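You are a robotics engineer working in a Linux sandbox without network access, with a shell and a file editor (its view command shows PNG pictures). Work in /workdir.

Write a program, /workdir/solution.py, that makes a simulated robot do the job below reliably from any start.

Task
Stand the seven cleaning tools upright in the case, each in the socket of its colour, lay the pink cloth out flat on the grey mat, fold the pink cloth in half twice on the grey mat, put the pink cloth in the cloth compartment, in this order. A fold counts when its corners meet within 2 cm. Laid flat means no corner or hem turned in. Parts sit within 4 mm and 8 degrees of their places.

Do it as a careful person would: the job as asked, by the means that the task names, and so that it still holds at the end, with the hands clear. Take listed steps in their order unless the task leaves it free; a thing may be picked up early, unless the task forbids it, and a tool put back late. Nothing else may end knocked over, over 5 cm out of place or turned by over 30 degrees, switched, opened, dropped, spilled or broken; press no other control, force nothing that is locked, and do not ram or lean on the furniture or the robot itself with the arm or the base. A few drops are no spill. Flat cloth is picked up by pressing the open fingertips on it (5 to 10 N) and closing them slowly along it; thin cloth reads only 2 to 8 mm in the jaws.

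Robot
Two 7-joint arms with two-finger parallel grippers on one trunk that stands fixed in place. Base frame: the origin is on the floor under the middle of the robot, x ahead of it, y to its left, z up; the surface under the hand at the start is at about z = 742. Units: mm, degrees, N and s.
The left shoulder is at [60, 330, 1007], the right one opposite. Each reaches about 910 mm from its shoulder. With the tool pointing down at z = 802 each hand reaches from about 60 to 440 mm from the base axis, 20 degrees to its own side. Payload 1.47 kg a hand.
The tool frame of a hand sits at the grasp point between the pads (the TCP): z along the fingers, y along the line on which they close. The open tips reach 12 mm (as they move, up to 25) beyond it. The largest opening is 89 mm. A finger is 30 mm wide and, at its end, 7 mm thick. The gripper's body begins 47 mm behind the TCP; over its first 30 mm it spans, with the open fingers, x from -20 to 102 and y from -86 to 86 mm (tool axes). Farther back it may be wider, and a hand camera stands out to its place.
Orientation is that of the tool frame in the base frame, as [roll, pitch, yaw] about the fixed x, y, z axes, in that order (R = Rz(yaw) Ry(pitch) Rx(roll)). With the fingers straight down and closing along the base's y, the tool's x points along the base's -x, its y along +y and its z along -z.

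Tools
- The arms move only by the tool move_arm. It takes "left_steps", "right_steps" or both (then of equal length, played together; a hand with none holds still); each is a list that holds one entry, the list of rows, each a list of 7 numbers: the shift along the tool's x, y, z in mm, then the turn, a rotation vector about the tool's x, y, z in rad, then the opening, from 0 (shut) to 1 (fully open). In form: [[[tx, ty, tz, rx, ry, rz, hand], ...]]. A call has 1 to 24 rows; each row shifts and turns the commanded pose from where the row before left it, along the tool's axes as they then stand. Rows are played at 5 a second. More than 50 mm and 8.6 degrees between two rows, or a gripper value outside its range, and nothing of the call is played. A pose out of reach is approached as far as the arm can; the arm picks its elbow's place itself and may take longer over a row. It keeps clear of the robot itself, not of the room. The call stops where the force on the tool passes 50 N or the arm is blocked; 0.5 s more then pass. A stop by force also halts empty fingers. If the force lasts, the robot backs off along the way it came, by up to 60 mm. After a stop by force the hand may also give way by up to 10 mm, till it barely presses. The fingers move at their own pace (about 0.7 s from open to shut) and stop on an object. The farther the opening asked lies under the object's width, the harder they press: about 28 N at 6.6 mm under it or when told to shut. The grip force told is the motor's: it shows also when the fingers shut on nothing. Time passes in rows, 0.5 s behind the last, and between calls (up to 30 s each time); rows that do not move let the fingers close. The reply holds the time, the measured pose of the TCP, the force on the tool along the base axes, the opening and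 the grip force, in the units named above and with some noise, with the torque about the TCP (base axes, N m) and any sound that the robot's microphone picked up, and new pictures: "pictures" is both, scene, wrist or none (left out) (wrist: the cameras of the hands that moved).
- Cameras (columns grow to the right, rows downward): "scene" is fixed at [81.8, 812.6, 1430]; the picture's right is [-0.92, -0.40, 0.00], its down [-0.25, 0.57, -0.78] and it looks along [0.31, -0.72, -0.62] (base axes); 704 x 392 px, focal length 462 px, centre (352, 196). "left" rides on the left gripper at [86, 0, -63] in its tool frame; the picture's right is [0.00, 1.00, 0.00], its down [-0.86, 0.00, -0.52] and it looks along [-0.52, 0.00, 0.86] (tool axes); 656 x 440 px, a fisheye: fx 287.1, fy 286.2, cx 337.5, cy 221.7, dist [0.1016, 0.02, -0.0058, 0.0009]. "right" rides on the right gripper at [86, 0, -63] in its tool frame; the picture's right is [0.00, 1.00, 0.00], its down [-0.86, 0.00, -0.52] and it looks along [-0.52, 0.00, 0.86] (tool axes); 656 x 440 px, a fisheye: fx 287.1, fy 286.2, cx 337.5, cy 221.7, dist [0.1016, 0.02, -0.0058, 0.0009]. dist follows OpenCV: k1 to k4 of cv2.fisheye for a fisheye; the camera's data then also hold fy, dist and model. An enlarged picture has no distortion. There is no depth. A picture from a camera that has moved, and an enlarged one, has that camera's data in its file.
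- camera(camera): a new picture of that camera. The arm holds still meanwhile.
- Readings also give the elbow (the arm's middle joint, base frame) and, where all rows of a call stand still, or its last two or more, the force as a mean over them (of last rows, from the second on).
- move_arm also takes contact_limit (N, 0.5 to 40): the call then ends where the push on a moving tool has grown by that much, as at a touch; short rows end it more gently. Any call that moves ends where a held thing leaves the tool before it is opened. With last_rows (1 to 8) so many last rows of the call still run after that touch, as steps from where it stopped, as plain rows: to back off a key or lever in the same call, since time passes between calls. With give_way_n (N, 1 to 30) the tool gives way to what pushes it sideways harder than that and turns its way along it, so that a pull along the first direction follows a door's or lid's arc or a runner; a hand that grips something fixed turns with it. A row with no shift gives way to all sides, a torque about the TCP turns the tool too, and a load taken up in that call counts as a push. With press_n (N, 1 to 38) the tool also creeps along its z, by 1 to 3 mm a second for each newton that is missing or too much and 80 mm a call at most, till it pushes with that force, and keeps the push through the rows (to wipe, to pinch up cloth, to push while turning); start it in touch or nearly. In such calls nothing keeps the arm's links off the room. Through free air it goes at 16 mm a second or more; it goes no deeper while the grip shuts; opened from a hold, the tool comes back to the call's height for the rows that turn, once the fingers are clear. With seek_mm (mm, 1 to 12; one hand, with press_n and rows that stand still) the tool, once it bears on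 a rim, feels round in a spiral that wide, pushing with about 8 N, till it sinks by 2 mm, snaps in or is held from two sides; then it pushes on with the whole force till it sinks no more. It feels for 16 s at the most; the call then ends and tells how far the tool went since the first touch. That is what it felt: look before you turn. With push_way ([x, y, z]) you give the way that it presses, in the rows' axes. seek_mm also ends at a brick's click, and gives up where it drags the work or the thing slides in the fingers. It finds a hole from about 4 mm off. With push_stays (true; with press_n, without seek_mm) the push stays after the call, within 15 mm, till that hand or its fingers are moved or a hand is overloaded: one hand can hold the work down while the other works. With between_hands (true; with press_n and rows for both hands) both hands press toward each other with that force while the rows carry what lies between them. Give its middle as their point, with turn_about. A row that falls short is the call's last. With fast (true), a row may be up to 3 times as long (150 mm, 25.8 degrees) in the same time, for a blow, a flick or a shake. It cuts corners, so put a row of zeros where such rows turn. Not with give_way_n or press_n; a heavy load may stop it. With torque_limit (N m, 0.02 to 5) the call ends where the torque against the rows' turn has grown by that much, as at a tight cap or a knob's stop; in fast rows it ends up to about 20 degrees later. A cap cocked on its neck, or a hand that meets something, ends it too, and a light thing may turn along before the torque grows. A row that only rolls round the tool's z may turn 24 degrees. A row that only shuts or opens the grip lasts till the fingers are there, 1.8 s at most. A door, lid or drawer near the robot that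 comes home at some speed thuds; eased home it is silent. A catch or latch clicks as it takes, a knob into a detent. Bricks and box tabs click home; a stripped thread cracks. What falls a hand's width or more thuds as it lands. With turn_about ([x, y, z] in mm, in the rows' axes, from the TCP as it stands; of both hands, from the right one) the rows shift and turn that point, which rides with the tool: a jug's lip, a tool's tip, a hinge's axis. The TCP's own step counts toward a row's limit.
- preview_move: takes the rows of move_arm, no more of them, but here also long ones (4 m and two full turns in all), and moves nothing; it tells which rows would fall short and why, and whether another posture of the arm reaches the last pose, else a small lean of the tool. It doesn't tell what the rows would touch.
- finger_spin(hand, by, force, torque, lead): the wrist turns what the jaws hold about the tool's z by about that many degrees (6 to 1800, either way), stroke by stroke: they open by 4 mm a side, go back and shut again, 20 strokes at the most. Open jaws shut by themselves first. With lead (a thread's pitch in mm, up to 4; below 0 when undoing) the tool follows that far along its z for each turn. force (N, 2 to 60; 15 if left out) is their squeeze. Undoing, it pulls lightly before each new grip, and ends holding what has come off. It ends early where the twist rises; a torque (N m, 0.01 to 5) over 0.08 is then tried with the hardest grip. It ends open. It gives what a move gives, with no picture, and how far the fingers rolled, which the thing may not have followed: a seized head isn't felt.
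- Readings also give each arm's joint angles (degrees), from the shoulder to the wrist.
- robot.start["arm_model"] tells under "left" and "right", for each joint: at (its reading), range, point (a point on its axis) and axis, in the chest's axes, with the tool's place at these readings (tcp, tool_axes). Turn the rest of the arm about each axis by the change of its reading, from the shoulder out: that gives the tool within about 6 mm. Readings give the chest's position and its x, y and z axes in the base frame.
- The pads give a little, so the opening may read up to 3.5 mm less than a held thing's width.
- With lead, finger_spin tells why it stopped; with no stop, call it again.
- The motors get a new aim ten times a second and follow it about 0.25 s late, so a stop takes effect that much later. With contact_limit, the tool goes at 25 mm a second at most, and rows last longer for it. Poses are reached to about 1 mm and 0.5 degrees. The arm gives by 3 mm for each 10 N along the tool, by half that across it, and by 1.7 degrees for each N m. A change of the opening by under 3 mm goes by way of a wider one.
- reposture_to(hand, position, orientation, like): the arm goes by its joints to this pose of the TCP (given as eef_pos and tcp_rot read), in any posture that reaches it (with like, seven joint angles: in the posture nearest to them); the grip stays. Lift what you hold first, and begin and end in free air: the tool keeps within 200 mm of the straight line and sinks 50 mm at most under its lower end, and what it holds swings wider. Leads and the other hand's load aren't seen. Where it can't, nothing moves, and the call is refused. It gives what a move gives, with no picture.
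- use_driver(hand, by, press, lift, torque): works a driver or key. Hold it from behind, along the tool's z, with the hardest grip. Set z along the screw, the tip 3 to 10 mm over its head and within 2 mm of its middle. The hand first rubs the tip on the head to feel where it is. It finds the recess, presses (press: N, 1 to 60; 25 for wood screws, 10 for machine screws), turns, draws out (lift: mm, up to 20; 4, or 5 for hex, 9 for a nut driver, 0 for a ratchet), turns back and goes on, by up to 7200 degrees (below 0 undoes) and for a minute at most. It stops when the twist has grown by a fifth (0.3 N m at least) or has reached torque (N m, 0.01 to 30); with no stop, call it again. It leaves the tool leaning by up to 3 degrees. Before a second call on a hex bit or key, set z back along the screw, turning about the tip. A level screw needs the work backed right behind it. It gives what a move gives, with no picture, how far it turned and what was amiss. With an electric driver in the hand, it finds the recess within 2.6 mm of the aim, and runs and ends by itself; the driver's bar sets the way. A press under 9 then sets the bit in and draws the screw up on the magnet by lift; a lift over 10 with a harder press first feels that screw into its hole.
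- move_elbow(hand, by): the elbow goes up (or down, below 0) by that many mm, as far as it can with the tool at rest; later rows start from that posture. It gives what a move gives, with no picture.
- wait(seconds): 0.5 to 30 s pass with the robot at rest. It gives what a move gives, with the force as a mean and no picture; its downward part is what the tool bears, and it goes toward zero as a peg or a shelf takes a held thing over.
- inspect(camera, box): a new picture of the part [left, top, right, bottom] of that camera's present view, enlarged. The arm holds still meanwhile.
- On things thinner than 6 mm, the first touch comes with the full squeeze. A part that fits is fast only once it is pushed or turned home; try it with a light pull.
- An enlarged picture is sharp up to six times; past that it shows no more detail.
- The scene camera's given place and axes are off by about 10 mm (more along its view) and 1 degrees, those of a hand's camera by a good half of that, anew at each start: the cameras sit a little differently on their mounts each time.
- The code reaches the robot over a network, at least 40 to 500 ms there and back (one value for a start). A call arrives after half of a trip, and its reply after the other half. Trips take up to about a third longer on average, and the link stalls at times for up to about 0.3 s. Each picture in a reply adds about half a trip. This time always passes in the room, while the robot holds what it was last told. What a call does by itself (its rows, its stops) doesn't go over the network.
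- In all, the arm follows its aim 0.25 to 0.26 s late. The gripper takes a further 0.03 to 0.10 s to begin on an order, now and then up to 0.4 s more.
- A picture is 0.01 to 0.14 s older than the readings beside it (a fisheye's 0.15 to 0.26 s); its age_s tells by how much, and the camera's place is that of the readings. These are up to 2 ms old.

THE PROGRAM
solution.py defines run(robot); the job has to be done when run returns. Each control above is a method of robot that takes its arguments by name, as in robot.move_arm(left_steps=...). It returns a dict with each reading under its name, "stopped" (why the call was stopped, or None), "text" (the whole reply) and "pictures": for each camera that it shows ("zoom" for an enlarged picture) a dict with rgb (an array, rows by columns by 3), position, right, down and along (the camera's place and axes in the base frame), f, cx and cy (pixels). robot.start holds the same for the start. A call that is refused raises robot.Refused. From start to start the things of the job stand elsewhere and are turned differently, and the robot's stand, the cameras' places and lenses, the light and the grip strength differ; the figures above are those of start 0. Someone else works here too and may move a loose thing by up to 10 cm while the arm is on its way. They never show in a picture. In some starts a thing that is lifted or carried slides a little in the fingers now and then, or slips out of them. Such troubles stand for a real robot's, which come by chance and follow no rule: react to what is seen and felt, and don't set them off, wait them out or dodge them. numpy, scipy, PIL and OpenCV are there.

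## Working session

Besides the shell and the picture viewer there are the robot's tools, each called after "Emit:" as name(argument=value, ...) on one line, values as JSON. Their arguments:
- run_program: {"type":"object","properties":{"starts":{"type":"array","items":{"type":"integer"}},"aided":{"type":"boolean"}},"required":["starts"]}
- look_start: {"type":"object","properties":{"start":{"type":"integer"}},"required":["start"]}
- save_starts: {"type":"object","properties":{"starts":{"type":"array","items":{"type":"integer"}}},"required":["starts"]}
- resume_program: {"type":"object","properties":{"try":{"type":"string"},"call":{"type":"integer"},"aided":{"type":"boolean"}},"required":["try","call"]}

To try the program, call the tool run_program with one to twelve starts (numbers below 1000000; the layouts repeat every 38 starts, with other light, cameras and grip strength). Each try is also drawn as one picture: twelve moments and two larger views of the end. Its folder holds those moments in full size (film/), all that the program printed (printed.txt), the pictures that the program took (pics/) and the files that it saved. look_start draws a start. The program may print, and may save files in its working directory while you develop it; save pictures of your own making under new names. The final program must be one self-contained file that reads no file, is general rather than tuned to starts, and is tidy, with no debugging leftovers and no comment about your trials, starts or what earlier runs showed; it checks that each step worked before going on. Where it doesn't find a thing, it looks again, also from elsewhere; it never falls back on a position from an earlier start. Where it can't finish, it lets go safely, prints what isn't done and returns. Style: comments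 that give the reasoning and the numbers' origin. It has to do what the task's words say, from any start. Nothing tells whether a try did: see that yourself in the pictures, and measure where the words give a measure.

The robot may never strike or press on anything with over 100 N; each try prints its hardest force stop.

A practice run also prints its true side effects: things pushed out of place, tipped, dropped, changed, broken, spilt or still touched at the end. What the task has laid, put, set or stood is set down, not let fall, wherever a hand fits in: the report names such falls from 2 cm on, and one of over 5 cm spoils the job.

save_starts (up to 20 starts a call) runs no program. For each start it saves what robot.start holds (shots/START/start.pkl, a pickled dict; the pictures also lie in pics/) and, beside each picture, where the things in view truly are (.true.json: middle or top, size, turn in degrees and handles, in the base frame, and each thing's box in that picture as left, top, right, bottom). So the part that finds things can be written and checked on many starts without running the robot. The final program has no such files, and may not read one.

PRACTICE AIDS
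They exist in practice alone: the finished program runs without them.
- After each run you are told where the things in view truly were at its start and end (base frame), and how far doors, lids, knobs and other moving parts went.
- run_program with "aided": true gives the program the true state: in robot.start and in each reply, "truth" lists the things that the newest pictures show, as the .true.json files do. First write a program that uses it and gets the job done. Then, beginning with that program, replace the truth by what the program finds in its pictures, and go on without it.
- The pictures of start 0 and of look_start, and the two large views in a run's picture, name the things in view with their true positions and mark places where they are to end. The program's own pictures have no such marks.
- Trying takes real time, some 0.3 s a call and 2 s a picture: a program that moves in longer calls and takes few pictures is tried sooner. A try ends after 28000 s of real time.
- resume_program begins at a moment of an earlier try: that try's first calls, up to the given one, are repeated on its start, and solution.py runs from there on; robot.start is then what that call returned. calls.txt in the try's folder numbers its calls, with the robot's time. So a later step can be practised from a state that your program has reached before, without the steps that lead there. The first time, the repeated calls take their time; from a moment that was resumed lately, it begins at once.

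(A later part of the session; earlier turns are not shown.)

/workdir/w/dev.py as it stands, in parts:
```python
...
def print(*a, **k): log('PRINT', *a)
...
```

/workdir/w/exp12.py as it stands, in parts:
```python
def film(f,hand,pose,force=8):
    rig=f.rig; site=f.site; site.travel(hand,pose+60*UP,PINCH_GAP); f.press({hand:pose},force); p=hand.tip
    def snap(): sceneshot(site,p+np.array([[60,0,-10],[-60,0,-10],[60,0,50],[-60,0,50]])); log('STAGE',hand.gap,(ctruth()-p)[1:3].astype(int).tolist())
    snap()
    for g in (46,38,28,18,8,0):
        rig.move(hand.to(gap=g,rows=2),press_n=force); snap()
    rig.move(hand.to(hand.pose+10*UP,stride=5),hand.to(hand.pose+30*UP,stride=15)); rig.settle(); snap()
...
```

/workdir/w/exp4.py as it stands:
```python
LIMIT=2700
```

```bash
cd /workdir && grep -v -E "HOOKFAIL|^\s|^Trace|Error" runs/103_start353/log.txt | cut -c1-200 | head -50; grep -n "no longer where" -B32 -A6 src/40_tools.py; tail -5 runs/103_start353/calls.txt | cut -c1-200; ls runs/103_start353/pics | tail -12
```

```text
[0 0s] mount [-1.2, -3.63, 4.48, 0.7, -0.08, -0.1] [751.3 429.2] -95.86 err [0.2, 0.08, 0.09, 0.1, 0.29] [7, 7, 7, 7, 7]
[0 0s] mount [0.18, 7.99, -0.38, 0.04, -0.02, 0.36] [751.4 428.8] -95.5 err [0.12, 0.08, 0.04, 0.09] [7, 7, 7, 7]
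[0 0s]   case True 7 [751.4 429.3] -95.86
[0 0s]   spot green gel pot 4 [464.3 655.1 740. ]
[0 0s]   spot purple dropper bottle 4 [506.3 172.1 742. ]
[0 0s]   spot yellow keyboard brush 4 [449.3 460.1 740. ]
[0 0s]   spot blue screen spray 4 [467.3 376.1 740. ]
[0 0s]   spot teal lens pen 4 [527.3 328.1 740. ]
[0 0s]   spot orange swab tube 4 [473.3 262.1 740. ]
[0 0s]   spot red air duster 4 [536.3 475.1 740. ]
[0 0s] grip green gel pot l 10
[0 0s]     fit [-1.  -1.3] 0.59 0.87
[0 0s]   refit green gel pot [-1.  -1.3  0. ] [463.2 653.8 740. ]
[0 0s]   case True 5 [751.2 429.4] -95.85
[0 0s]     fit [-0.4 -1.3  3.8 -1.3] 0.64 1.0
[0 0s]   held green gel pot [-1.1 -1.3  3.6]
[0 0s] inserted green gel pot [0.5 0.8 2.6]
[0 0s] grip purple dropper bottle l 0
[0 0s]     fit [3.3 6.3] 0.62 1.0
[0 0s]   refit purple dropper bottle [3.3 6.3 0. ] [509.6 178.4 742. ]
[0 0s] PRINT Setback: stopped in row 12 (left hand): the held thing left the tool; the commanded pose is now the measured one
[0 0s]   case True 7 [751.5 429.5] -95.84
[0 0s]   spot green gel pot 4 [781.4 495.8 746. ]
[0 0s]   spot purple dropper bottle 4 [587.5 388.9 753. ]LYING[ 1.  -0.2  0. ]
[0 0s]   spot yellow keyboard brush 4 [449.3 460.1 740. ]
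[0 0s]   spot blue screen spray 4 [467.3 376.1 740. ]
[0 0s]   spot teal lens pen 4 [527.3 328.1 740. ]
[0 0s]   spot orange swab tube 4 [473.3 262.1 740. ]
[0 0s]   spot red air duster 4 [536.3 475.1 740. ]
[0 0s]     fit [-1.2  1.2 -0.8] 0.55 0.95
[0 0s]   refit purple dropper bottle [-1.1  1.5  0. ] [586.3 390.4 753. ]LYING[ 1.  -0.2  0. ]
[0 0s]     fit [-0.2  0.9 -0.1] 0.47 1.0
[0 0s]   refit purple dropper bottle [-0.2  0.9  0. ] [638.1 379.  753. ]LYING[-1.   0.2  0. ]
[0 0s]     fit [-1.1  0.2 -0.9] 0.54 0.91
[0 0s]   refit purple dropper bottle [-1.   0.6  0. ] [586.3 390.5 753. ]LYING[ 1.  -0.2  0. ]
[0 0s]     fit [ 1.  -0.1  0.6] 0.47 1.0
[0 0s]   refit purple dropper bottle [1.1 0.1 0. ] [638.1 379.  753. ]LYING[-1.   0.2  0. ]
[0 0s] way [54.8 47.2] [586.3 390.4 753. ]LYING[ 1.  -0.2  0. ]
[0 0s]     fit [-6.4  1.2  1.2] 0.48 0.89
[0 0s]   refit purple dropper bottle [-6.5  0.7  0. ] [579.8 391.1 753. ]LYING[ 1.  -0.2  0. ]
[0 0s]     fit [-0.2 -0.2 -0.1] 0.48 1.0
[0 0s]   refit purple dropper bottle [-0.2 -0.3  0. ] [637.9 378.8 753. ]LYING[-1.   0.2  0. ]
[0 0s]     fit [-6.5  1.4  0.5] 0.5 0.91
[0 0s]   refit purple dropper bottle [-6.6  1.2  0. ] [580.5 391.  753. ]LYING[ 1.  -0.2  0. ]
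[0 0s]     fit [ 7.2 -1.6 -0.7] 0.47 1.0
[0 0s]   refit purple dropper bottle [ 7.1 -2.   0. ] [637.9 378.7 753. ]LYING[-1.   0.2  0. ]
[0 0s] way [104.4  95.5] [580.5 391.  753. ]LYING[ 1.  -0.2  0. ]
[0 0s]     fit [ 2.3  0.2 -0.1] 0.49 0.99
[0 0s]   refit purple dropper bottle [2.4 0.2 0. ] [582.8 391.2 753. ]LYING[ 1.  -0.2  0. ]
[0 0s]     fit [10.3 -7.1  0.4] 0.33 0.24
108-            fingers = -np.sin(np.radians(lean)) * tool.axis - np.cos(np.radians(lean)) * UP
109-            past_axis = (kind.radius - 3 - corner_drop(lean)) / -fingers[2]
110-            pose = Pose.putting(TIP, tool.at(grip.height) + past_axis * fingers,
111-                                bearing(side * tool.axis), -lean * tool.axis[:2])
112-            if self.room(hand, pose, hand_points(hand, grip.gap), kind) > 2:
113-                yield grip, pose
114-
115-    # -------------------------------------------------------------------------- moving
116-    def descend(self, hand, pose, heights):
117-        """Comes down on a pose in stages, each of which takes out what the last one missed.
118-        Going on downward keeps the play in the joints to one side."""
119-        for height in heights:
120-            self.rig.move(hand.to(pose + height * UP, stride=12))
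121-
122-    def held(self, hand):
123-        tool, pose = self.loads[hand]
124-        return tool.carried(pose, hand.pose)
125-
126-    def take(self, grip, pose):
127-        """Takes a tool at about that pose. Someone may have moved it, or put another beside it,
128-        so the hand looks again from just above and feels its way down."""
129-        site, rig, hand, kind = self.site, self.rig, grip.hand, grip.kind
130-        rig.rest(rig.other(hand))
131-        expected = site.tools[kind]
132-        over = expected.hull()[:, 2].max() + 20 + corner_drop(length(pose.lean)) - pose.to_base(TIP)[2]
133-        # A steeply tilted hand has its camera right over the tool, so it looks from further back.
134-        end_on = bool(expected.upright and length((pose.to_base(hand.camera_at) - expected.foot)[:2]) < 25)
135-        site.travel(hand, pose + over * UP + end_on * at_height(-55 * toward(pose.yaw), TALLEST - kind.height), grip.gap)
136-        rig.settle()
137-        site.check_neighbours(hand.look(), expected)
138-        tool = refit_tool(hand.look_closely(expected.hull(30)), expected)
139-        if tool is None:
140:            raise Setback(f"the {kind.name} is no longer where it was")
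141-        pose = pose.moved_with(expected.frame, tool.frame)
142-        self.descend(hand, pose, end_on * [over + TALLEST - kind.height] + [over - 8, over - 14])
143-        if rig.move(hand.to(pose, stride=4), contact_limit=4) and hand.pose.tcp[2] > pose.tcp[2] + 4:
144-            raise Setback(f"the fingers met something on their way to the {kind.name}")
145-        rig.move(hand.to(gap=2 * kind.radius - 8, rows=2), hand.to(rows=2))
146-        if abs(hand.gap - 2 * kind.radius) > 4:
147-            raise Setback(f"the {kind.name} is not between the fingers")
148-        self.loads[hand] = tool.carried(pose, hand.pose), hand.pose
149-        del site.tools[kind]
150-
151-    def release(self, hand):
152-        tool, gap = self.held(hand), hand.gap + 2 * SIDE_ROOM
153-        del self.loads[hand]
154-        self.rig.move(hand.to(gap=gap), hand.to(rows=2))
155-        self.rig.move(hand.to(hand.pose + (tool.hull()[:, 2].max() + 30 - hand.tip[2]) * UP, stride=12))
156-
157-    def set_down(self, hand, pose):
158-        """Lowers a held tool until it bears on what is under it, and lets go."""
159-        self.site.travel(hand, pose + 25 * UP, load=self.held(hand).hull())
160-        self.rig.move(hand.to(pose + -10 * UP, stride=2), contact_limit=3)
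161-        self.release(hand)
162-
163-    def insert(self, grip):
164-        site, rig, hand, kind = self.site, self.rig, grip.hand, grip.kind
165-        yaw = self.best_yaw(grip, site.socket(kind))[1]
166-        site.travel(hand, grip.pose(site.socket(kind), yaw) + (SOCKET_DEPTH + 30) * UP, load=self.held(hand).hull())
167-        # Seen from the same place, rings and tool share the camera's errors, which so cancel.
168-        rig.settle()
169-        if not site.follow_case(hand.look_closely(socket_field(site.case))):
170:            raise Setback("the case is no longer where it was")
171-        tool = refit_held(hand.look_closely(self.held(hand).hull(20)), self.held(hand), hand.pose)
172-        if tool is None:
173-            raise Setback(f"the {kind.name} has shifted too far in the fingers")
174-        axis = tool.axis @ hand.pose.axes
175-        tilt = np.degrees(np.arctan2(axis[0], -axis[2]))
176-        home = Pose.putting(hand.pose.to_local(tool.foot), site.socket(kind).foot, yaw, tilt * toward(yaw))
404 609.4 s camera
405 610.1 s inspect
406 612.4 s move_arm
407 613.4 s move_arm
408 614.9 s move_arm
437_left.json
437_left.png
440_left.json
440_left.png
443_left.json
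443_left.png
446_left.json
446_left.png
451_left.json
451_left.png
452_zoom.json
452_zoom.png
```

```bash
cd /workdir
grep -E "purple|PRINT|grip|way " runs/103_start353/log.txt | sed -n 14,44p | cut -c1-130; python3 w/mont.py 2 600 runs/103_start353/pics/451_left.png runs/103_start353/pics/452_zoom.png; grep -n "def refit_tool" -A32 src/32_toolsee.py; grep -n "    def step" -B62 -A40 src/40_tools.py | cut -d- -f2- | tail -95
```

```text
[0 0s]   refit purple dropper bottle [-6.6  1.2  0. ] [580.5 391.  753. ]LYING[ 1.  -0.2  0. ]
[0 0s]   refit purple dropper bottle [ 7.1 -2.   0. ] [637.9 378.7 753. ]LYING[-1.   0.2  0. ]
[0 0s] way [104.4  95.5] [580.5 391.  753. ]LYING[ 1.  -0.2  0. ]
[0 0s]   refit purple dropper bottle [2.4 0.2 0. ] [582.8 391.2 753. ]LYING[ 1.  -0.2  0. ]
[0 0s]   refit purple dropper bottle None None
[0 0s]   refit purple dropper bottle [-4.4  1.4  0. ] [582.7 391.2 753. ]LYING[ 1.  -0.2  0. ]
[0 0s]   refit purple dropper bottle [ 4.4 -1.5  0. ] [638.1 379.  753. ]LYING[-1.   0.2  0. ]
[0 0s] way [154.1 136.2] [582.7 391.2 753. ]LYING[ 1.  -0.2  0. ]
[0 0s] grip purple dropper bottle l 62
[0 0s]   refit purple dropper bottle [ 3.1 -0.7  0. ] [585.8 390.5 753. ]LYING[ 1.  -0.2  0. ]
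[0 0s]   spot purple dropper bottle 4 [449.3 607.1 740. ]
[0 0s] grip purple dropper bottle l 0
[0 0s]   refit purple dropper bottle None None
[0 0s] PRINT Setback: the purple dropper bottle is no longer where it was
[0 0s]   spot purple dropper bottle 4 [449.3 607.1 740. ]
[0 0s] grip purple dropper bottle l 0
[0 0s]   refit purple dropper bottle None None
[0 0s] PRINT Setback: the purple dropper bottle is no longer where it was
[0 0s]   spot purple dropper bottle 4 [449.3 607.1 740. ]
[0 0s] grip purple dropper bottle l 0
[0 0s]   refit purple dropper bottle None None
[0 0s] PRINT Setback: the purple dropper bottle is no longer where it was
[0 0s]   spot purple dropper bottle 4 [449.3 607.1 740. ]
[0 0s] grip purple dropper bottle l 0
[0 0s]   refit purple dropper bottle None None
[0 0s] PRINT Setback: the purple dropper bottle is no longer where it was
[0 0s]   spot purple dropper bottle 4 [449.3 607.1 740. ]
[0 0s] grip purple dropper bottle l 0
[0 0s]   refit purple dropper bottle None None
[0 0s] PRINT Setback: the purple dropper bottle is no longer where it was
[0 0s]   spot purple dropper bottle 4 [449.3 607.1 740. ]
117:def refit_tool(view, tool):
118-    """A tool that stands or lies where it was, give or take a centimetre, or None."""
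119-    if tool.upright:
120-        return fit_tool(view, lambda x: Tool(tool.kind, tool.foot + [*x, 0], UP), (10, 10))
121-    half = tool.kind.body / 2
122-
123-    def place(x):
124-        axis = at_height(toward(bearing(tool.axis) + x[2]), 0)
125-        return Tool(tool.kind, tool.at(half) + [x[0], x[1], 0] - half * axis, axis)
126-
127-    return fit_tool(view, place, (10, 10, 15))
128-
129-
130-def refit_held(view, tool, pose):
131-    """A held tool as it really sits: between flat pads it can slide and pivot, and across
132-    them it seems a little off by what is left of the camera's error."""
133-    pivot = (pose.to_base(TIP) - tool.foot) @ tool.axis
134-
135-    def place(x):
136-        axis = Rotation.from_rotvec(x[3] * pose.axes[:, 1], degrees=True).apply(tool.axis)
137-        return Tool(tool.kind, tool.at(pivot) + pose.axes @ x[:3] - pivot * axis, axis)
138-
139-    return fit_tool(view, place, (1, 1.5, 3, 1))
140-
141-
        self.rig.move(hand.to(pose + -10 * UP, stride=2), contact_limit=3)
        self.release(hand)

    def insert(self, grip):
        site, rig, hand, kind = self.site, self.rig, grip.hand, grip.kind
        yaw = self.best_yaw(grip, site.socket(kind))[1]
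        site.travel(hand, grip.pose(site.socket(kind), yaw) + (SOCKET_DEPTH + 30) * UP, load=self.held(hand).hull())
        # Seen from the same place, rings and tool share the camera's errors, which so cancel.
        rig.settle()
        if not site.follow_case(hand.look_closely(socket_field(site.case))):
            raise Setback("the case is no longer where it was")
        tool = refit_held(hand.look_closely(self.held(hand).hull(20)), self.held(hand), hand.pose)
        if tool is None:
            raise Setback(f"the {kind.name} has shifted too far in the fingers")
        axis = tool.axis @ hand.pose.axes
        tilt = np.degrees(np.arctan2(axis[0], -axis[2]))
        home = Pose.putting(hand.pose.to_local(tool.foot), site.socket(kind).foot, yaw, tilt * toward(yaw))
        self.descend(hand, home + SOCKET_DEPTH * UP, (20, 12, 6))
        rig.move(hand.to(home + -8 * UP, stride=2), contact_limit=4)
        if hand.gap < 2 * kind.radius - 5:
            raise Slipped(f"the {kind.name} has left the fingers")
        if hand.pose.tcp[2] - home.tcp[2] > 6:      # it bears on the rim or binds
            rig.move(hand.to(rows=3), press_n=8, seek_mm=4, push_way=(-UP @ hand.pose.axes).tolist())
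        log('inserted', kind.name, hand.pose.tcp - home.tcp)
        if hand.pose.tcp[2] - home.tcp[2] > SOCKET_DEPTH / 2:
            raise Setback(f"the {kind.name} did not go into its socket")
        self.release(hand)
        site.tools[kind] = site.socket(kind)

    def stand_up(self, tool):
        """Stands a fallen tool on a free place. The hand can't go level so near the table, so
        it takes the tool at a slant and makes the quarter turn through the vertical. Where
        there is no room for that, the tool is first laid where there is."""
        kind, slants = tool.kind, ((1, 28), (-1, 45))
        places = self.free_places(kind)
        for (grip, pose), place in itertools.product(self.grips_on_lying(tool, slants), places):
            room, yaw = self.best_yaw(grip, Tool(kind, place, UP))
            if room > 3 * GOOD_CLEARANCE:
                self.take(grip, pose)
                foot = grip.hand.pose.to_local(self.held(grip.hand).foot)
                return self.set_down(grip.hand, Pose.putting(foot, place, yaw, grip.tilt * toward(yaw)))
        steep = self.grips_on_lying(tool, itertools.product((1, -1), (0, 20, -20)), (0.5, 0.7, 0.3, 0.9, 0.2, 0.1))
        for (grip, pose), place, turn in itertools.product(steep, places, range(0, 360, 45)):
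            axis = at_height(toward(turn), 0)
            laid = Tool(kind, place + kind.radius * UP - kind.height / 2 * axis, axis)
            goal = pose.moved_with(tool.frame, laid.frame) + (laid.foot[2] - tool.foot[2]) * UP
            if (self.room(grip.hand, goal, hand_points(grip.hand, grip.gap), kind) > GOOD_CLEARANCE
                    and any(self.grips_on_lying(laid, slants))):
                self.take(grip, pose)
                return self.set_down(grip.hand, goal)
        raise NoRoom(f"there is no way to stand the {kind.name} up")

    def let_go(self):
        """Puts back what a hand still holds, and takes the hands clear."""
        for hand in self.rig.hands:
            if hand in self.loads and hand.gap > hand.asked_gap + 3:
                self.set_down(hand, self.loads[hand][1])
            self.loads.pop(hand, None)
            if hand.tip[2] < TABLE_Z + 120:
                self.rig.move(hand.to(gap=max(hand.gap + 6, hand.asked_gap)), hand.to(hand.pose + 60 * UP, stride=12))
            self.rig.rest(hand)

222:    def step(self):
        """Looks the table over and packs what is loose. Tells whether all was packed already."""
        site = self.site
        site.find_tools()
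        loose = [kind for kind in KINDS if kind in site.tools and not site.packed(kind)]
        if not loose and len(site.tools) < len(KINDS):
            raise Setback("not found: " + ", ".join(kind.name for kind in KINDS if kind not in site.tools))
        for kind in self.choose_order(loose):
            tool = site.tools[kind]
            # One that there is no room for may get some when the others are out of its way.
            with suppress(NoRoom):
                if not tool.upright:
                    self.stand_up(site.right_way_round(tool))
                    break
                grip, room = self.choose_grip(tool)
                if room > 0:
                    self.take(grip, grip.pose(tool, self.best_yaw(grip, tool)[1]))
                    self.insert(grip)
        return not loose
```

View /workdir/w/a.png

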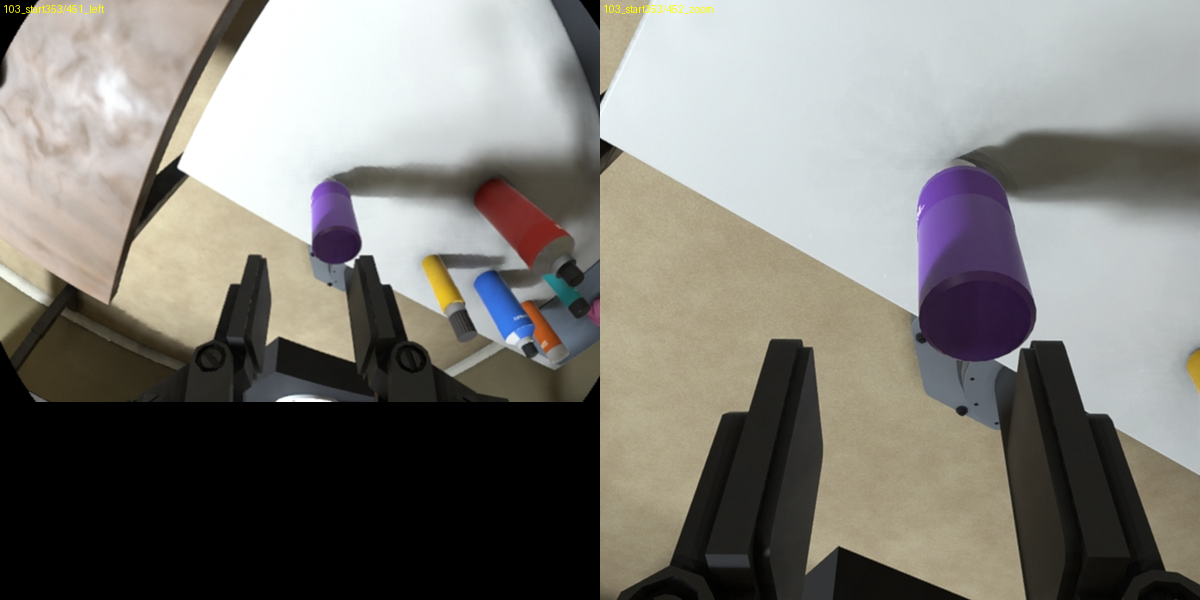

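```bash
cd /workdir && grep -n -m1 -B6 "fell short" runs/103_start342/log.txt | cut -c1-200; ls runs/103_start342/film; grep -n -E "camera|inspect" runs/103_start342/calls.txt | tail -1; n=$(grep -n -E "camera|inspect" runs/103_start342/calls.txt | tail -1 | cut -d: -f1); sed -n "$n,$((n+22))p" runs/103_start342/calls.txt | cut -c1-160; tail -14 runs/103_start353/log.txt | cut -c1-150
```

```text
332-[0 0s] outline area 1.01 open None top None truth []
333-[0 0s] flat? 1.01 [274.6 279.9 278.  274. ] [12.8  3.7  4.9  1.5]
334-[0 0s] pull 360 53.68 110.43 [10, -5]
335-[0 0s] outline area 1.0 open None top None truth []
336-[0 0s] flat? 1.0 [275.4 272.9 277.3 278.2] [13.3  4.3  3.5  0.4]
337-[0 0s] pull 450 14.63 112.69 [10, -16]
338:[0 0s] PRINT Setback: the left arm fell short
00_0s.png
01_168s.png
02_407s.png
03_957s.png
04_1547s.png
05_1856s.png
06_2186s.png
07_2308s.png
08_3010s.png
09_4100s.png
10_4545s.png
11_5245s.png
1534:1534 3260.5 s camera
1534 3260.5 s camera
1535 3262.4 s move_arm
1536 3263.7 s move_arm
1537 3266.2 s move_arm
1538 3267.7 s move_arm
1539 3269.6 s move_arm
1540 3270.8 s move_arm
1541 3272.4 s move_arm
1542 3274.1 s move_arm
1543 3275.3 s move_arm
1544 3276.4 s move_arm
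1545 3277.5 s move_arm
1546 3278.6 s move_arm
1547 3279.7 s move_arm
1548 3280.8 s move_arm
1549 3282.1 s move_arm
1550 3283.1 s move_arm
1551 3284.3 s move_arm
1552 3285.3 s move_arm
1553 3286.4 s move_arm
1554 3287.5 s move_arm
1555 3288.6 s move_arm
1556 3289.8 s move_arm
[0 0s] PRINT Setback: the purple dropper bottle is no longer where it was
[0 0s]   case True 7 [751.3 429.7] -95.83
[0 0s]   spot green gel pot 4 [781.2 496.  746. ]
[0 0s]   spot purple dropper bottle 4 [449.3 607.1 740. ]
[0 0s]   spot yellow keyboard brush 4 [449.3 460.1 740. ]
[0 0s]   spot blue screen spray 4 [467.3 376.1 740. ]
[0 0s]   spot teal lens pen 4 [527.3 328.1 740. ]
[0 0s]   spot orange swab tube 4 [473.3 262.1 740. ]
[0 0s]   spot red air duster 4 [536.3 475.1 740. ]
[0 0s] grip purple dropper bottle l 0
[0 0s]     fit [  5.1 -17.5] 0.29 0.51
[0 0s]   refit purple dropper bottle None None
[0 0s] PRINT Setback: the purple dropper bottle is no longer where it was
[0 0s] PRINT Not done: stand the purple dropper bottle in its socket; stand the yellow keyboard brush in its socket; stand the blue screen spray in it
```

```bash
cd /workdir; grep -n "def right_way_round" -A34 src/35_site.py; sed -n 1,116p src/32_toolsee.py; grep -n inspect runs/103_start353/calls.txt | sed -n 8,24p | tr '\n' ';'; ls runs/103_start353/pics/*zoom.png | sed -n 8,24p | xargs -n1 basename | tr '\n' ' '; python3 w/mont.py 4 380 runs/103_start342/film/11_5245s.png runs/103_start342/film/09_4100s.png $(ls runs/103_start353/pics/*zoom.png | sed -n 15,24p)
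```

```text
236:    def right_way_round(self, tool):
237-        """Only the edges of its neutral top tell which way a fallen tool points. A shadow or
238-        a highlight may blur them in one view, so three are taken."""
239-        hand, fits, contrasts = self.rig.left, [tool, tool.reversed], np.zeros(2)
240-        self.rig.rest(self.rig.right)
241-        for slant, aside in ((25, 0), (0, 20), (0, -20)):
242-            self.rig.move(hand.to(hand.view_pose(tool.at(tool.kind.body / 2), 290, slant, aside=aside), OPEN))
243-            self.rig.settle()
244-            view = hand.look_closely(tool.hull(45))
245-            fits = [refit_tool(view, fit) or replace(fit, contrast=0) for fit in fits]
246-            # Even the wrong way round, a fit finds the body, and so gives the other one a better start.
247-            fits = [max(fit, refit_tool(view, other.reversed) or fit, key=lambda each: each.contrast)
248-                    for fit, other in (fits, fits[::-1])]
249-            contrasts += [fit.contrast for fit in fits]
250-            log('way', contrasts * 100, terr(fits[np.argmax(contrasts)]))
251-        self.tools[tool.kind] = fits[np.argmax(contrasts)]
252-        return self.tools[tool.kind]
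253-
254-    def check_neighbours(self, view, tool):
255-        """Makes sure that no other tool has been put near this one since the table was seen."""
256-        for kind, known in self.tools.items():
257-            if kind is not tool.kind and not self.packed(kind) and length(known.foot - tool.foot) < 220:
258-                seen = self.spot_tool(kind, [view, view], 0.7)
259-                if seen and seen.upright and length(seen.foot - known.foot) > 20 and refit_tool(view, seen):
260-                    raise Setback(f"the {kind.name} has been moved")
261-
262-
# ------------------------------------------------------------------------------------------
# Seeing the tools
# ------------------------------------------------------------------------------------------
@dataclass(frozen=True)
class Tool:
    """Where a tool is. With arrays for foot and axis it stands for many guesses at once."""
    kind: Kind
    foot: np.ndarray        # the middle of its underside
    axis: np.ndarray
    contrast: float = 0.0   # along its edges, if it was fitted to a close picture

    @property
    def upright(self):
        return self.axis[2] > 0.9

    @property
    def frame(self):
        return Frame(self.foot[:2], 0.0 if self.upright else bearing(self.axis))

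    @property
    def reversed(self):
        """The other way round, with its coloured body in the same place."""
        return Tool(self.kind, self.at(self.kind.body), -self.axis)

    def at(self, height):
        return self.foot + height * self.axis

    def carried(self, start, end):
        """Where it is once the hand that holds it has gone from one pose to the other."""
        return Tool(self.kind, end.to_base(start.to_local(self.foot)), end.axes @ start.axes.T @ self.axis)

    def distance(self, points):
        kind, offsets = self.kind, points - self.foot
        along = offsets @ self.axis
        aside = length(offsets - along[:, None] * self.axis)
        # Caps jut out a little; on a shoulder sits a low cone, and then a neck of up to 8.5 mm.
        return np.minimum(outside(aside - kind.radius - 0.5, -along, along - min(kind.shoulder + 6, kind.height)),
                          outside(aside - 8.5, -along, along - kind.height))

    def surface(self, eye, heights, angles, beyond=0.0):
        """Points on its side (or that far beyond), at angles from the line that faces the eye."""
        across = unit(np.cross(self.axis, eye - self.foot))
        frame = np.stack(np.broadcast_arrays(np.cross(across, self.axis), across, self.axis), axis=-2)
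        local = [[*(self.kind.radius + beyond) * toward(angle), height]
                 for height in heights for angle in angles]
        return self.foot[..., None, :] + np.array(local) @ frame

    def hull(self, beyond=0.0):
        heights = np.linspace(-beyond, self.kind.height + beyond, 9)
        return self.surface(np.zeros(3), heights, range(0, 360, 30), beyond)

    def likeness(self, view, match, lowest=0.0):
        """From 0 to 1: how well the colour in a picture fills this body, and ends at its edges."""
        body, eye = self.kind.body, view.position
        heights = np.linspace(lowest + 5, body - 5, 6)

        def colour(*where):
            return view.sample(match, self.surface(eye, *where)).mean(axis=-1)

        spill = (2 * colour(heights, (-90, 90), 4) + colour([lowest - 9], (-25, 0, 25), 4)
                 + colour([self.kind.height - 4], [0], -self.kind.radius)) / 4
        # Seen from its end, the side is too narrow to tell anything.
        side_on = length(np.cross(unit(eye - self.at(body / 2)), self.axis))
        return np.maximum(colour(heights, (-45, 0, 45)) - 1.5 * spill, 0) * np.clip(side_on / 0.15 - 1, 0, 1)

    def edges(self, eye):
        """Points on the edges that the eye sees, and for each a direction along its edge."""
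        rims = ((self.kind.radius, 1.0), *self.kind.rims)
        aside = length(np.cross(eye - self.foot, self.axis))
        points, further = [], []
        for (radius, height), (next_radius, next_height) in zip(rims, (*rims[1:], (0, 0))):
            beyond = radius - self.kind.radius
            arc = np.linspace(-70, 70, 15) if next_radius else np.arange(0, 360, 15)
            points.append(self.surface(eye, [height], arc, beyond))
            further.append(self.surface(eye, [height], arc + 1, beyond))
            if abs(next_radius - radius) < 0.5:     # a straight side, with its two outlines
                grazing = np.degrees(np.arccos(min(radius / aside, 0.9)))
                heights = np.arange(height + 2, next_height - 1, 3)
                points.append(self.surface(eye, heights, (-grazing, grazing), beyond))
                further.append(points[-1] + self.axis)
        return np.concatenate(points), np.concatenate(further) - np.concatenate(points)


def fit_tool(view, place, doubts):
    """The tool's exact pose in a close picture, or None if it is not there. place(x) gives the
    pose for a few numbers x, each of which is mostly within its doubt of zero. The pose is
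    the one whose edges cross the most contrast, searched in ever finer grids."""
    eye, count = view.position, len(doubts)
    kind = place(np.zeros(count)).kind
    channels = cv2.split(np.log(cv2.GaussianBlur(view.rgb, (0, 0), 1.0) + 25))
    grid = np.array(list(itertools.product(np.linspace(-1, 1, {2: 41, 3: 21, 4: 13}[count]), repeat=count)))
    x = np.zeros(count)
    for reach in (12.0, 4.0, 1.5, 0.5):
        points, along = place(x).edges(eye)
        across = unit(np.cross(eye - points, along))
        steps = np.arange(-2 * reach - 1, 2 * reach + 1, 0.1)
        lines = points[:, None] + steps[:, None] * across[:, None]
        slopes = [gaussian_filter1d(view.sample(channel, lines), 2, order=1) / 0.1 for channel in channels]
        contrast = np.tanh(np.linalg.norm(slopes, axis=0) / 0.5)     # so that no edge outshouts the rest
        contrast = gaussian_filter1d(maximum_filter1d(contrast, 1 + 2 * int(reach / 2)), reach / 2)
        # How far each edge moves with each number; the grid is spread evenly over such moves.
        rates = np.stack([np.sum((place(x + step).edges(eye)[0] - points) * across, axis=1)
                          for step in np.eye(count)])
        spread = rates @ rates.T / len(points) + 0.16 * np.eye(count)
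        changes = reach * grid @ np.linalg.inv(np.linalg.cholesky(spread))
        cells = np.clip(np.rint((changes @ rates - steps[0]) / 0.1).astype(int), 0, len(steps) - 1)
        scores = contrast[np.arange(len(points)), cells].mean(axis=1)
        scores -= 0.025 * np.sum(np.log1p(((x + changes) / doubts) ** 2), axis=1)
        x = x + changes[np.argmax(scores)]
    log('    fit', x, scores.max(), place(x).likeness(view, colour_match(view.rgb, kind)))
    # A tool scores about 0.7 (0.4 from its end) and clutter 0.3. The right colour adds to that,
    # and so does being just where it was expected.
    support = 0.2 * place(x).likeness(view, colour_match(view.rgb, kind)) + 0.13 * (length(x) < 1.5)
    return replace(place(x), contrast=scores.max()) if scores.max() + support > 0.45 else None


32:32 57.4 s inspect;35:35 62.1 s inspect;43:43 75.4 s inspect;60:60 100.2 s inspect;68:68 112.2 s inspect;69:69 112.8 s inspect;81:81 131.1 s inspect;93:93 152.9 s inspect;108:108 173.8 s inspect;111:111 177.2 s inspect;114:114 180.9 s inspect;119:119 188.2 s inspect;135:135 216.7 s inspect;152:152 240.3 s inspect;158:158 250.2 s inspect;175:175 274.5 s inspect;181:181 283.6 s inspect;041_zoom.png 044_zoom.png 054_zoom.png 074_zoom.png 085_zoom.png 086_zoom.png 100_zoom.png 115_zoom.png 132_zoom.png 135_zoom.png 138_zoom.png 144_zoom.png 163_zoom.png 181_zoom.png 188_zoom.png 207_zoom.png 214_zoom.png 
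```

View /workdir/w/a.png

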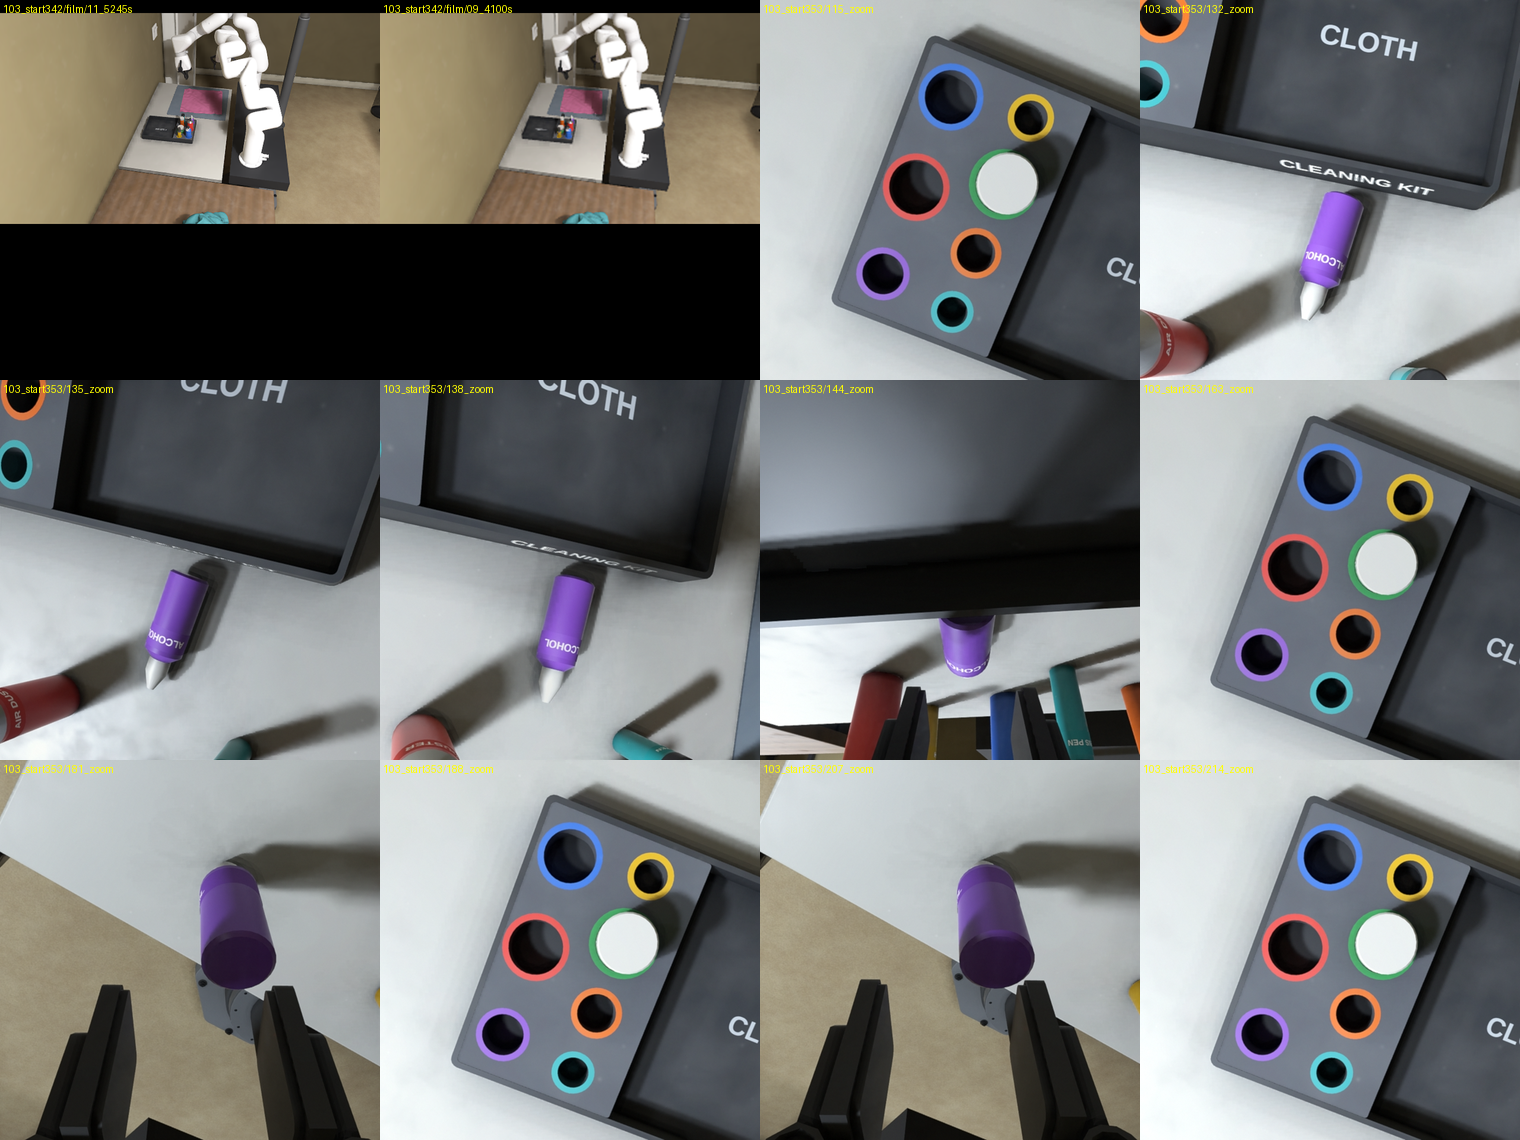

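```bash
cd /workdir; for s in 321 326 336; do echo == $s; grep -E "flat\?|\] (ear|pull|fold|end) " runs/103_start$s/log.txt | sed 's/^\[0 0s\] //; s/\.[0-9]* / /g; s/\.[0-9]*\]/]/g; s/  */ /g' | awk '{ if($1=="pull") printf " P%s/%s\n",$2,$3; else if($1=="ear") printf " ear%s",$2; else if ($1=="end") printf " E"; else if ($1=="fold") printf " FOLD\n"; else {sub(/flat\? [01] /,""); printf " %s",$0} }' | tr '\n' '|' | cut -c1-2300; echo; done; python3 - <<'EOF'
import cv2,glob,numpy as np
a=cv2.imread('runs/103_start342/film.png'); print(a.shape); cv2.imwrite('w/a.png',a[int(a.shape[0]*0.55):])
EOF
```

```text
== 321
 [175 183 131 119] [18 2 24 20] [230 273 232 272 ] [0 7 0 7] P0/110| [279 275 278 276] [0 4 3 4] ear7 [279 275 278 276] [0 4 3 1] FOLD| [133 136 139 141] [2 5 2 5] [240 272 245 264] [ 8 10 7 17 ] P-180/95| [277 279 278 276] [6 8 0 1] ear7 [277 282 275 275] [ 5 10 0 1] ear10 [276 281 276 275] [ 6 12 0 1] P-270/29| [279 280 276 276] [3 9 1 1] FOLD| [227 71 225 113] [11 1 0 20 ] [114 226 63 220] [33 6 10 6] [123 154 156 230] [ 2 24 26 1] [192 18 365 352] [27 20 12 75] [208 262 201 280] [13 17 5 4] P180/110| [277 274 278 273] [ 5 15 6 3] P270/42| [278 276 261 276] [ 8 17 2 3] P360/30| [279 274 279 278] [ 1 17 3 2] P450/29| [278 275 274 273] [ 1 14 2 1] P540/53| [279 279 274 277 ] [ 2 14 2 1] P630/23| [277 278 276 279] [ 2 14 7 3] ear6 [277 278 276 279] [ 3 14 9 3] E E E E E [234 273 246 277] [ 4 15 2 1] P-180/110| [280 278 277 278] [ 6 14 1 4] P-270/13| [279 277 275 278 ] [ 4 14 1 4] P-360/32| [279 277 279 279] [ 1 15 1 3] P-450/24| [277 278 277 280] [ 2 16 0 4 ] P-540/44| [281 277 266 279] [ 2 15 2 2] P-630/27| [280 279 273 279 ] [ 2 14 1 2] ear6 [279 279 274 279 ] [2 8 2 3 ] ear8 [279 279 274 279 ] [ 2 14 2 3 ] E E E E E [222 279 218 274] [15 0 2 4 ] P0/110| [279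 275 278 278] [14 2 4 1] P-90/10| [277 279 278 277] [14 1 3 2 ] P-180/30| [277 279 279 276] [14 0 4 2] P-270/34| [279 278 276 276] [12 0 3 2] FOLD| [251 203 221 215] [ 9 2 10 10] P0/91| [271 245 278 236] [ 6 4 10 20 ] P-90/60| [277 282 272 256] [ 3 2 9 10] P-180/19| [280 281 273 261] [ 2 1 7 15] P-270/34| [279 279 272 274] [ 2 1 4 15] P-360/53| [281 273 277 276] [ 2 1 3 14] P-450/36| [278 276 276 275] [ 2 0 1 14 ] E E E E [236 277 229 270] [ 4 1 16 16] P0/110| [279 276 279 277 ] [ 2 0 5 15] P-90/10| [278 279 278 275] [ 2 0 3 13] P-180/36| [280 280 277 273] [ 2 0 6 14] P-270/27| [280 280 275 276] [ 3 1 3 14] P-360/43| [280 277 278 275] [ 2 0 2 14] P-450/24| [275 278 277 272 ] [ 2 1 2 13] E E E E [227 275 218 271] [ 4 1 8 15] P0/110| [279 274 279 277] [ 2 0 5 13] P-90/10| [277 278 278 277] [ 2 1 3 13] P-180/35| [279 281 277 273] [ 2 1 5 13] P-270/27| [279 281 276 275] [ 2 1 4 14] P-360/45| [280 277 279 275] [ 3 0 3 14 ] P-450/27| [276 279 278 273] [ 3 1 3 13 ] ear6 [276 278 279 276] [3 1 2 8] ear9 [276 279 279 276] [ 3 1 2 13] E E E E [231 280 224 272] [ 4 0 12 14] P0/110| [281 276 279 277] [ 3 0 5 12] P-9

== 326
 [154 205 178 63] [13 6 27 5] [210 278 218 241] [ 4 6 10 1] P180/110| [276 279 277 272] [4 1 3 1] P270/58| [271 280 280 279 ] [4 0 3 1] FOLD| [149 142 118 144] [5 8 0 2] [223 194 262 221] [12 1 10 5] P-180/97| [264 205 278 225] [1 0 1 2] P-270/60| [275 202 273 228] [0 0 2 0] E E [ 67 182 154 306] [22 0 20 3] E [ 94 170 188 120] [ 1 2 8 27] [109 267 207 155] [11 16 3 29 ] E [209 250 247 283] [ 7 1 6 13] P0/110| [279 279 275 274] [ 5 3 23 2] P90/65| [278 280 274 278] [ 5 2 21 2] P180/49| [278 281 277 276] [ 5 0 20 1] P270/28| [277 281 278 278] [ 5 0 20 1] P360/50| [281 278 278 278] [ 6 1 20 1 ] P450/21| [280 279 276 276] [ 6 1 20 1] E E E E E E [197 279 227 280] [3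 2 7 6] P0/106| [248 280 283 281] [ 2 6 10 12] P-90/10| [251 282 279 281] [3 9 7 4] P-180/46| [240 281 262 279] [2 7 4 5] P-270/60| [248 284 265 275] [ 2 14 4 4] P-360/60| [277 280 278 279] [ 0 18 2 4] P-450/33| [271 282 278 277 ] [ 0 17 1 4 ] ear7 [278 283 269 270] [ 0 13 1 4] E E E E [236 266 226 277] [ 2 1 11 1 ] P-180/110| [276 272 277 274] [6 0 8 4] FOLD| [142 138 135 141] [1 0 2 0] [223 271 98 261] [17 5 9 18] E [211 269 233 274] [10 7 6 3] P0/85| [276 269 279 277] [ 2 3 11 4] ear9 [276 271 280 276] [2 3 4 4] FOLD| [141 139 139 143] [0 0 4 5 ] [140 235 64 235] [24 4 2 1 ] [175 83 223 145] [32 6 15 12] [300 213 203 31] [37 11 21 14] [205 268 219 270] [16 10 4 0] P180/110| [262 283 275 261] [12 11 4 12] P270/60| [267 280 276 277 ] [ 6 11 1 4] ear9 [267 280 276 276] [6 4 1 4] FOLD| [218 275 234 280] [6 6 4 6] P0/60| [272 272 281 281] [3 6 4 5] FOLD| [142 137 134 141] [ 1 2 10 1] [233 167 281 210] [ 8 4 13 1] P-180/71| [246 164 273 216] [ 8 10 7 1] E [202 235 157 153] [ 2 10 13 12] [116 271 190 146] [ 8 8 1 12] [ 59 310 162 190] [ 7 6 20 1] [192 114 172 294] [ 0 23 18 3] E [184 126 125 246] [ 1 19 12 8] [186 283 238 273] [8 1 3 4] P0/104| [239 273 280 280] [1 0 7 2] P-90/60| [236 281 283 280] [2 1 7 1] P-180/46| [236 281 273 278] [3 2 3 1] P-270/60|

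== 336
 [198 144 84 171] [13 27 4 13] [215 265 251 274] [9 0 5 3] P180/110| [277 275 279 277] [3 0 4 2] P270/55| [267 279 276 281 ] [3 0 4 4 ] FOLD| [134 146 149 147 ] [5 5 5 3] [105 217 152 134] [17 6 6 17] [146 171 99 285] [16 7 2 5] E [157 60 177 133] [ 2 5 4 19] [103 182 158 217] [11 1 15 6] [213 270 224 272] [ 4 19 1 6] P180/110| [279 279 274 271] [ 8 18 0 8] P270/59| [275 277 260 279] [12 18 0 5] P360/35| [278 276 273 276] [ 3 19 0 3] P450/39| [278 279 273 277] [ 3 19 0 3] P540/53| [279 278 275 279] [ 3 18 0 4] P630/31| [276 278 274 280] [ 4 18 1 4] E E [245 281 214 275] [20 4 2 3] P-360/110| [278 274 278 279] [19 0 5 2] P-450/10| [275 271 275 277 ] [19 1 9 4] P-540/35| [278 273 278 275] [19 0 7 3] P-630/43| [278 278 276 274] [17 1 3 1] P-720/48| [278 273 280 276] [18 0 5 2 ] P-810/26| [276 276 278 274] [18 0 5 1] E E E [219 278 240 277] [ 3 0 17 19] P-360/110| [276 278 278 278] [ 0 5 2 20] P-450/10| [275 280 277 278 ] [ 0 5 2 18] P-540/27| [278 280 276 275] [ 0 3 1 19] P-630/24| [262 282 276 275] [ 0 5 4 19] P-720/51| [277 277 278 277] [ 0 2 1 19 ] P-810/31| [270 280 278 273] [ 0 3 2 18] E E E E [195 272 248 283] [9 0 6 7] P-180/110| [257 278 290 277] [6 0 5 9] P-270/10| [262 276 282 275] [15 3 3 7] P-360/28| [271 272 283 275] [15 0 4 4] P-450/21| [268 277 279 274] [13 0 3 1] P-540/30| [275 252 278 279] [22 0 5 4] P-630/10| [277 256 277 279 ] [18 0 5 3] E E [239 264 235 276] [20 2 1 4] P0/110| [279 273 278 277] [19 0 2 1] P-90/10| [274 268 275 276 ] [18 0 9 2] P-180/34| [279 276 278 274] [19 0 1 1] P-270/41| [279 276 277 273] [19 1 2 1] P-360/45| [278 271 280 275 ] [13 1 2 1] P-450/27| [275 278 279 273] [15 0 3 1] E E E E [217 278 243 275] [ 2 1 13 16] P-360/110| [277 276 276 278] [ 1 4 5 12] P-450/14| [273 279 276 277] [ 0 4 1 12] P-540/38| [276 278 276 276] [ 0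 3 0 13] P-630/28| [267 280 275 275] [ 1 5 2 13] P-720/52| [275 283 271 261] [0 4 2 9] P-810/19| [271 281 276 273] [ 0 3 1 11] ear8 [271 281 276 273] [0 3 1 9] ear9 [272 281 276 273] [ 0 3 1 12] ear8 [272 281 276 274 ] [0 3 1 9] FOLD| [232 282 217 273] [4 5 3 6] P0/60| [280 278 271 276] [0 5 3 8] P-90/10| [275 281 276 277] [0 5 1 7] P-180/85| [255 283 277 274] [ 0 10 4 11] P-270/20| [268 268 268 281] [ 4 2 3 10 ] ear9 [268 268 269 281] [ 5 2 3 10] ear9 [268 269 269 281] [ 4 2 3 13] P-360/59| [276 278 2

(1000, 1280, 3)
```

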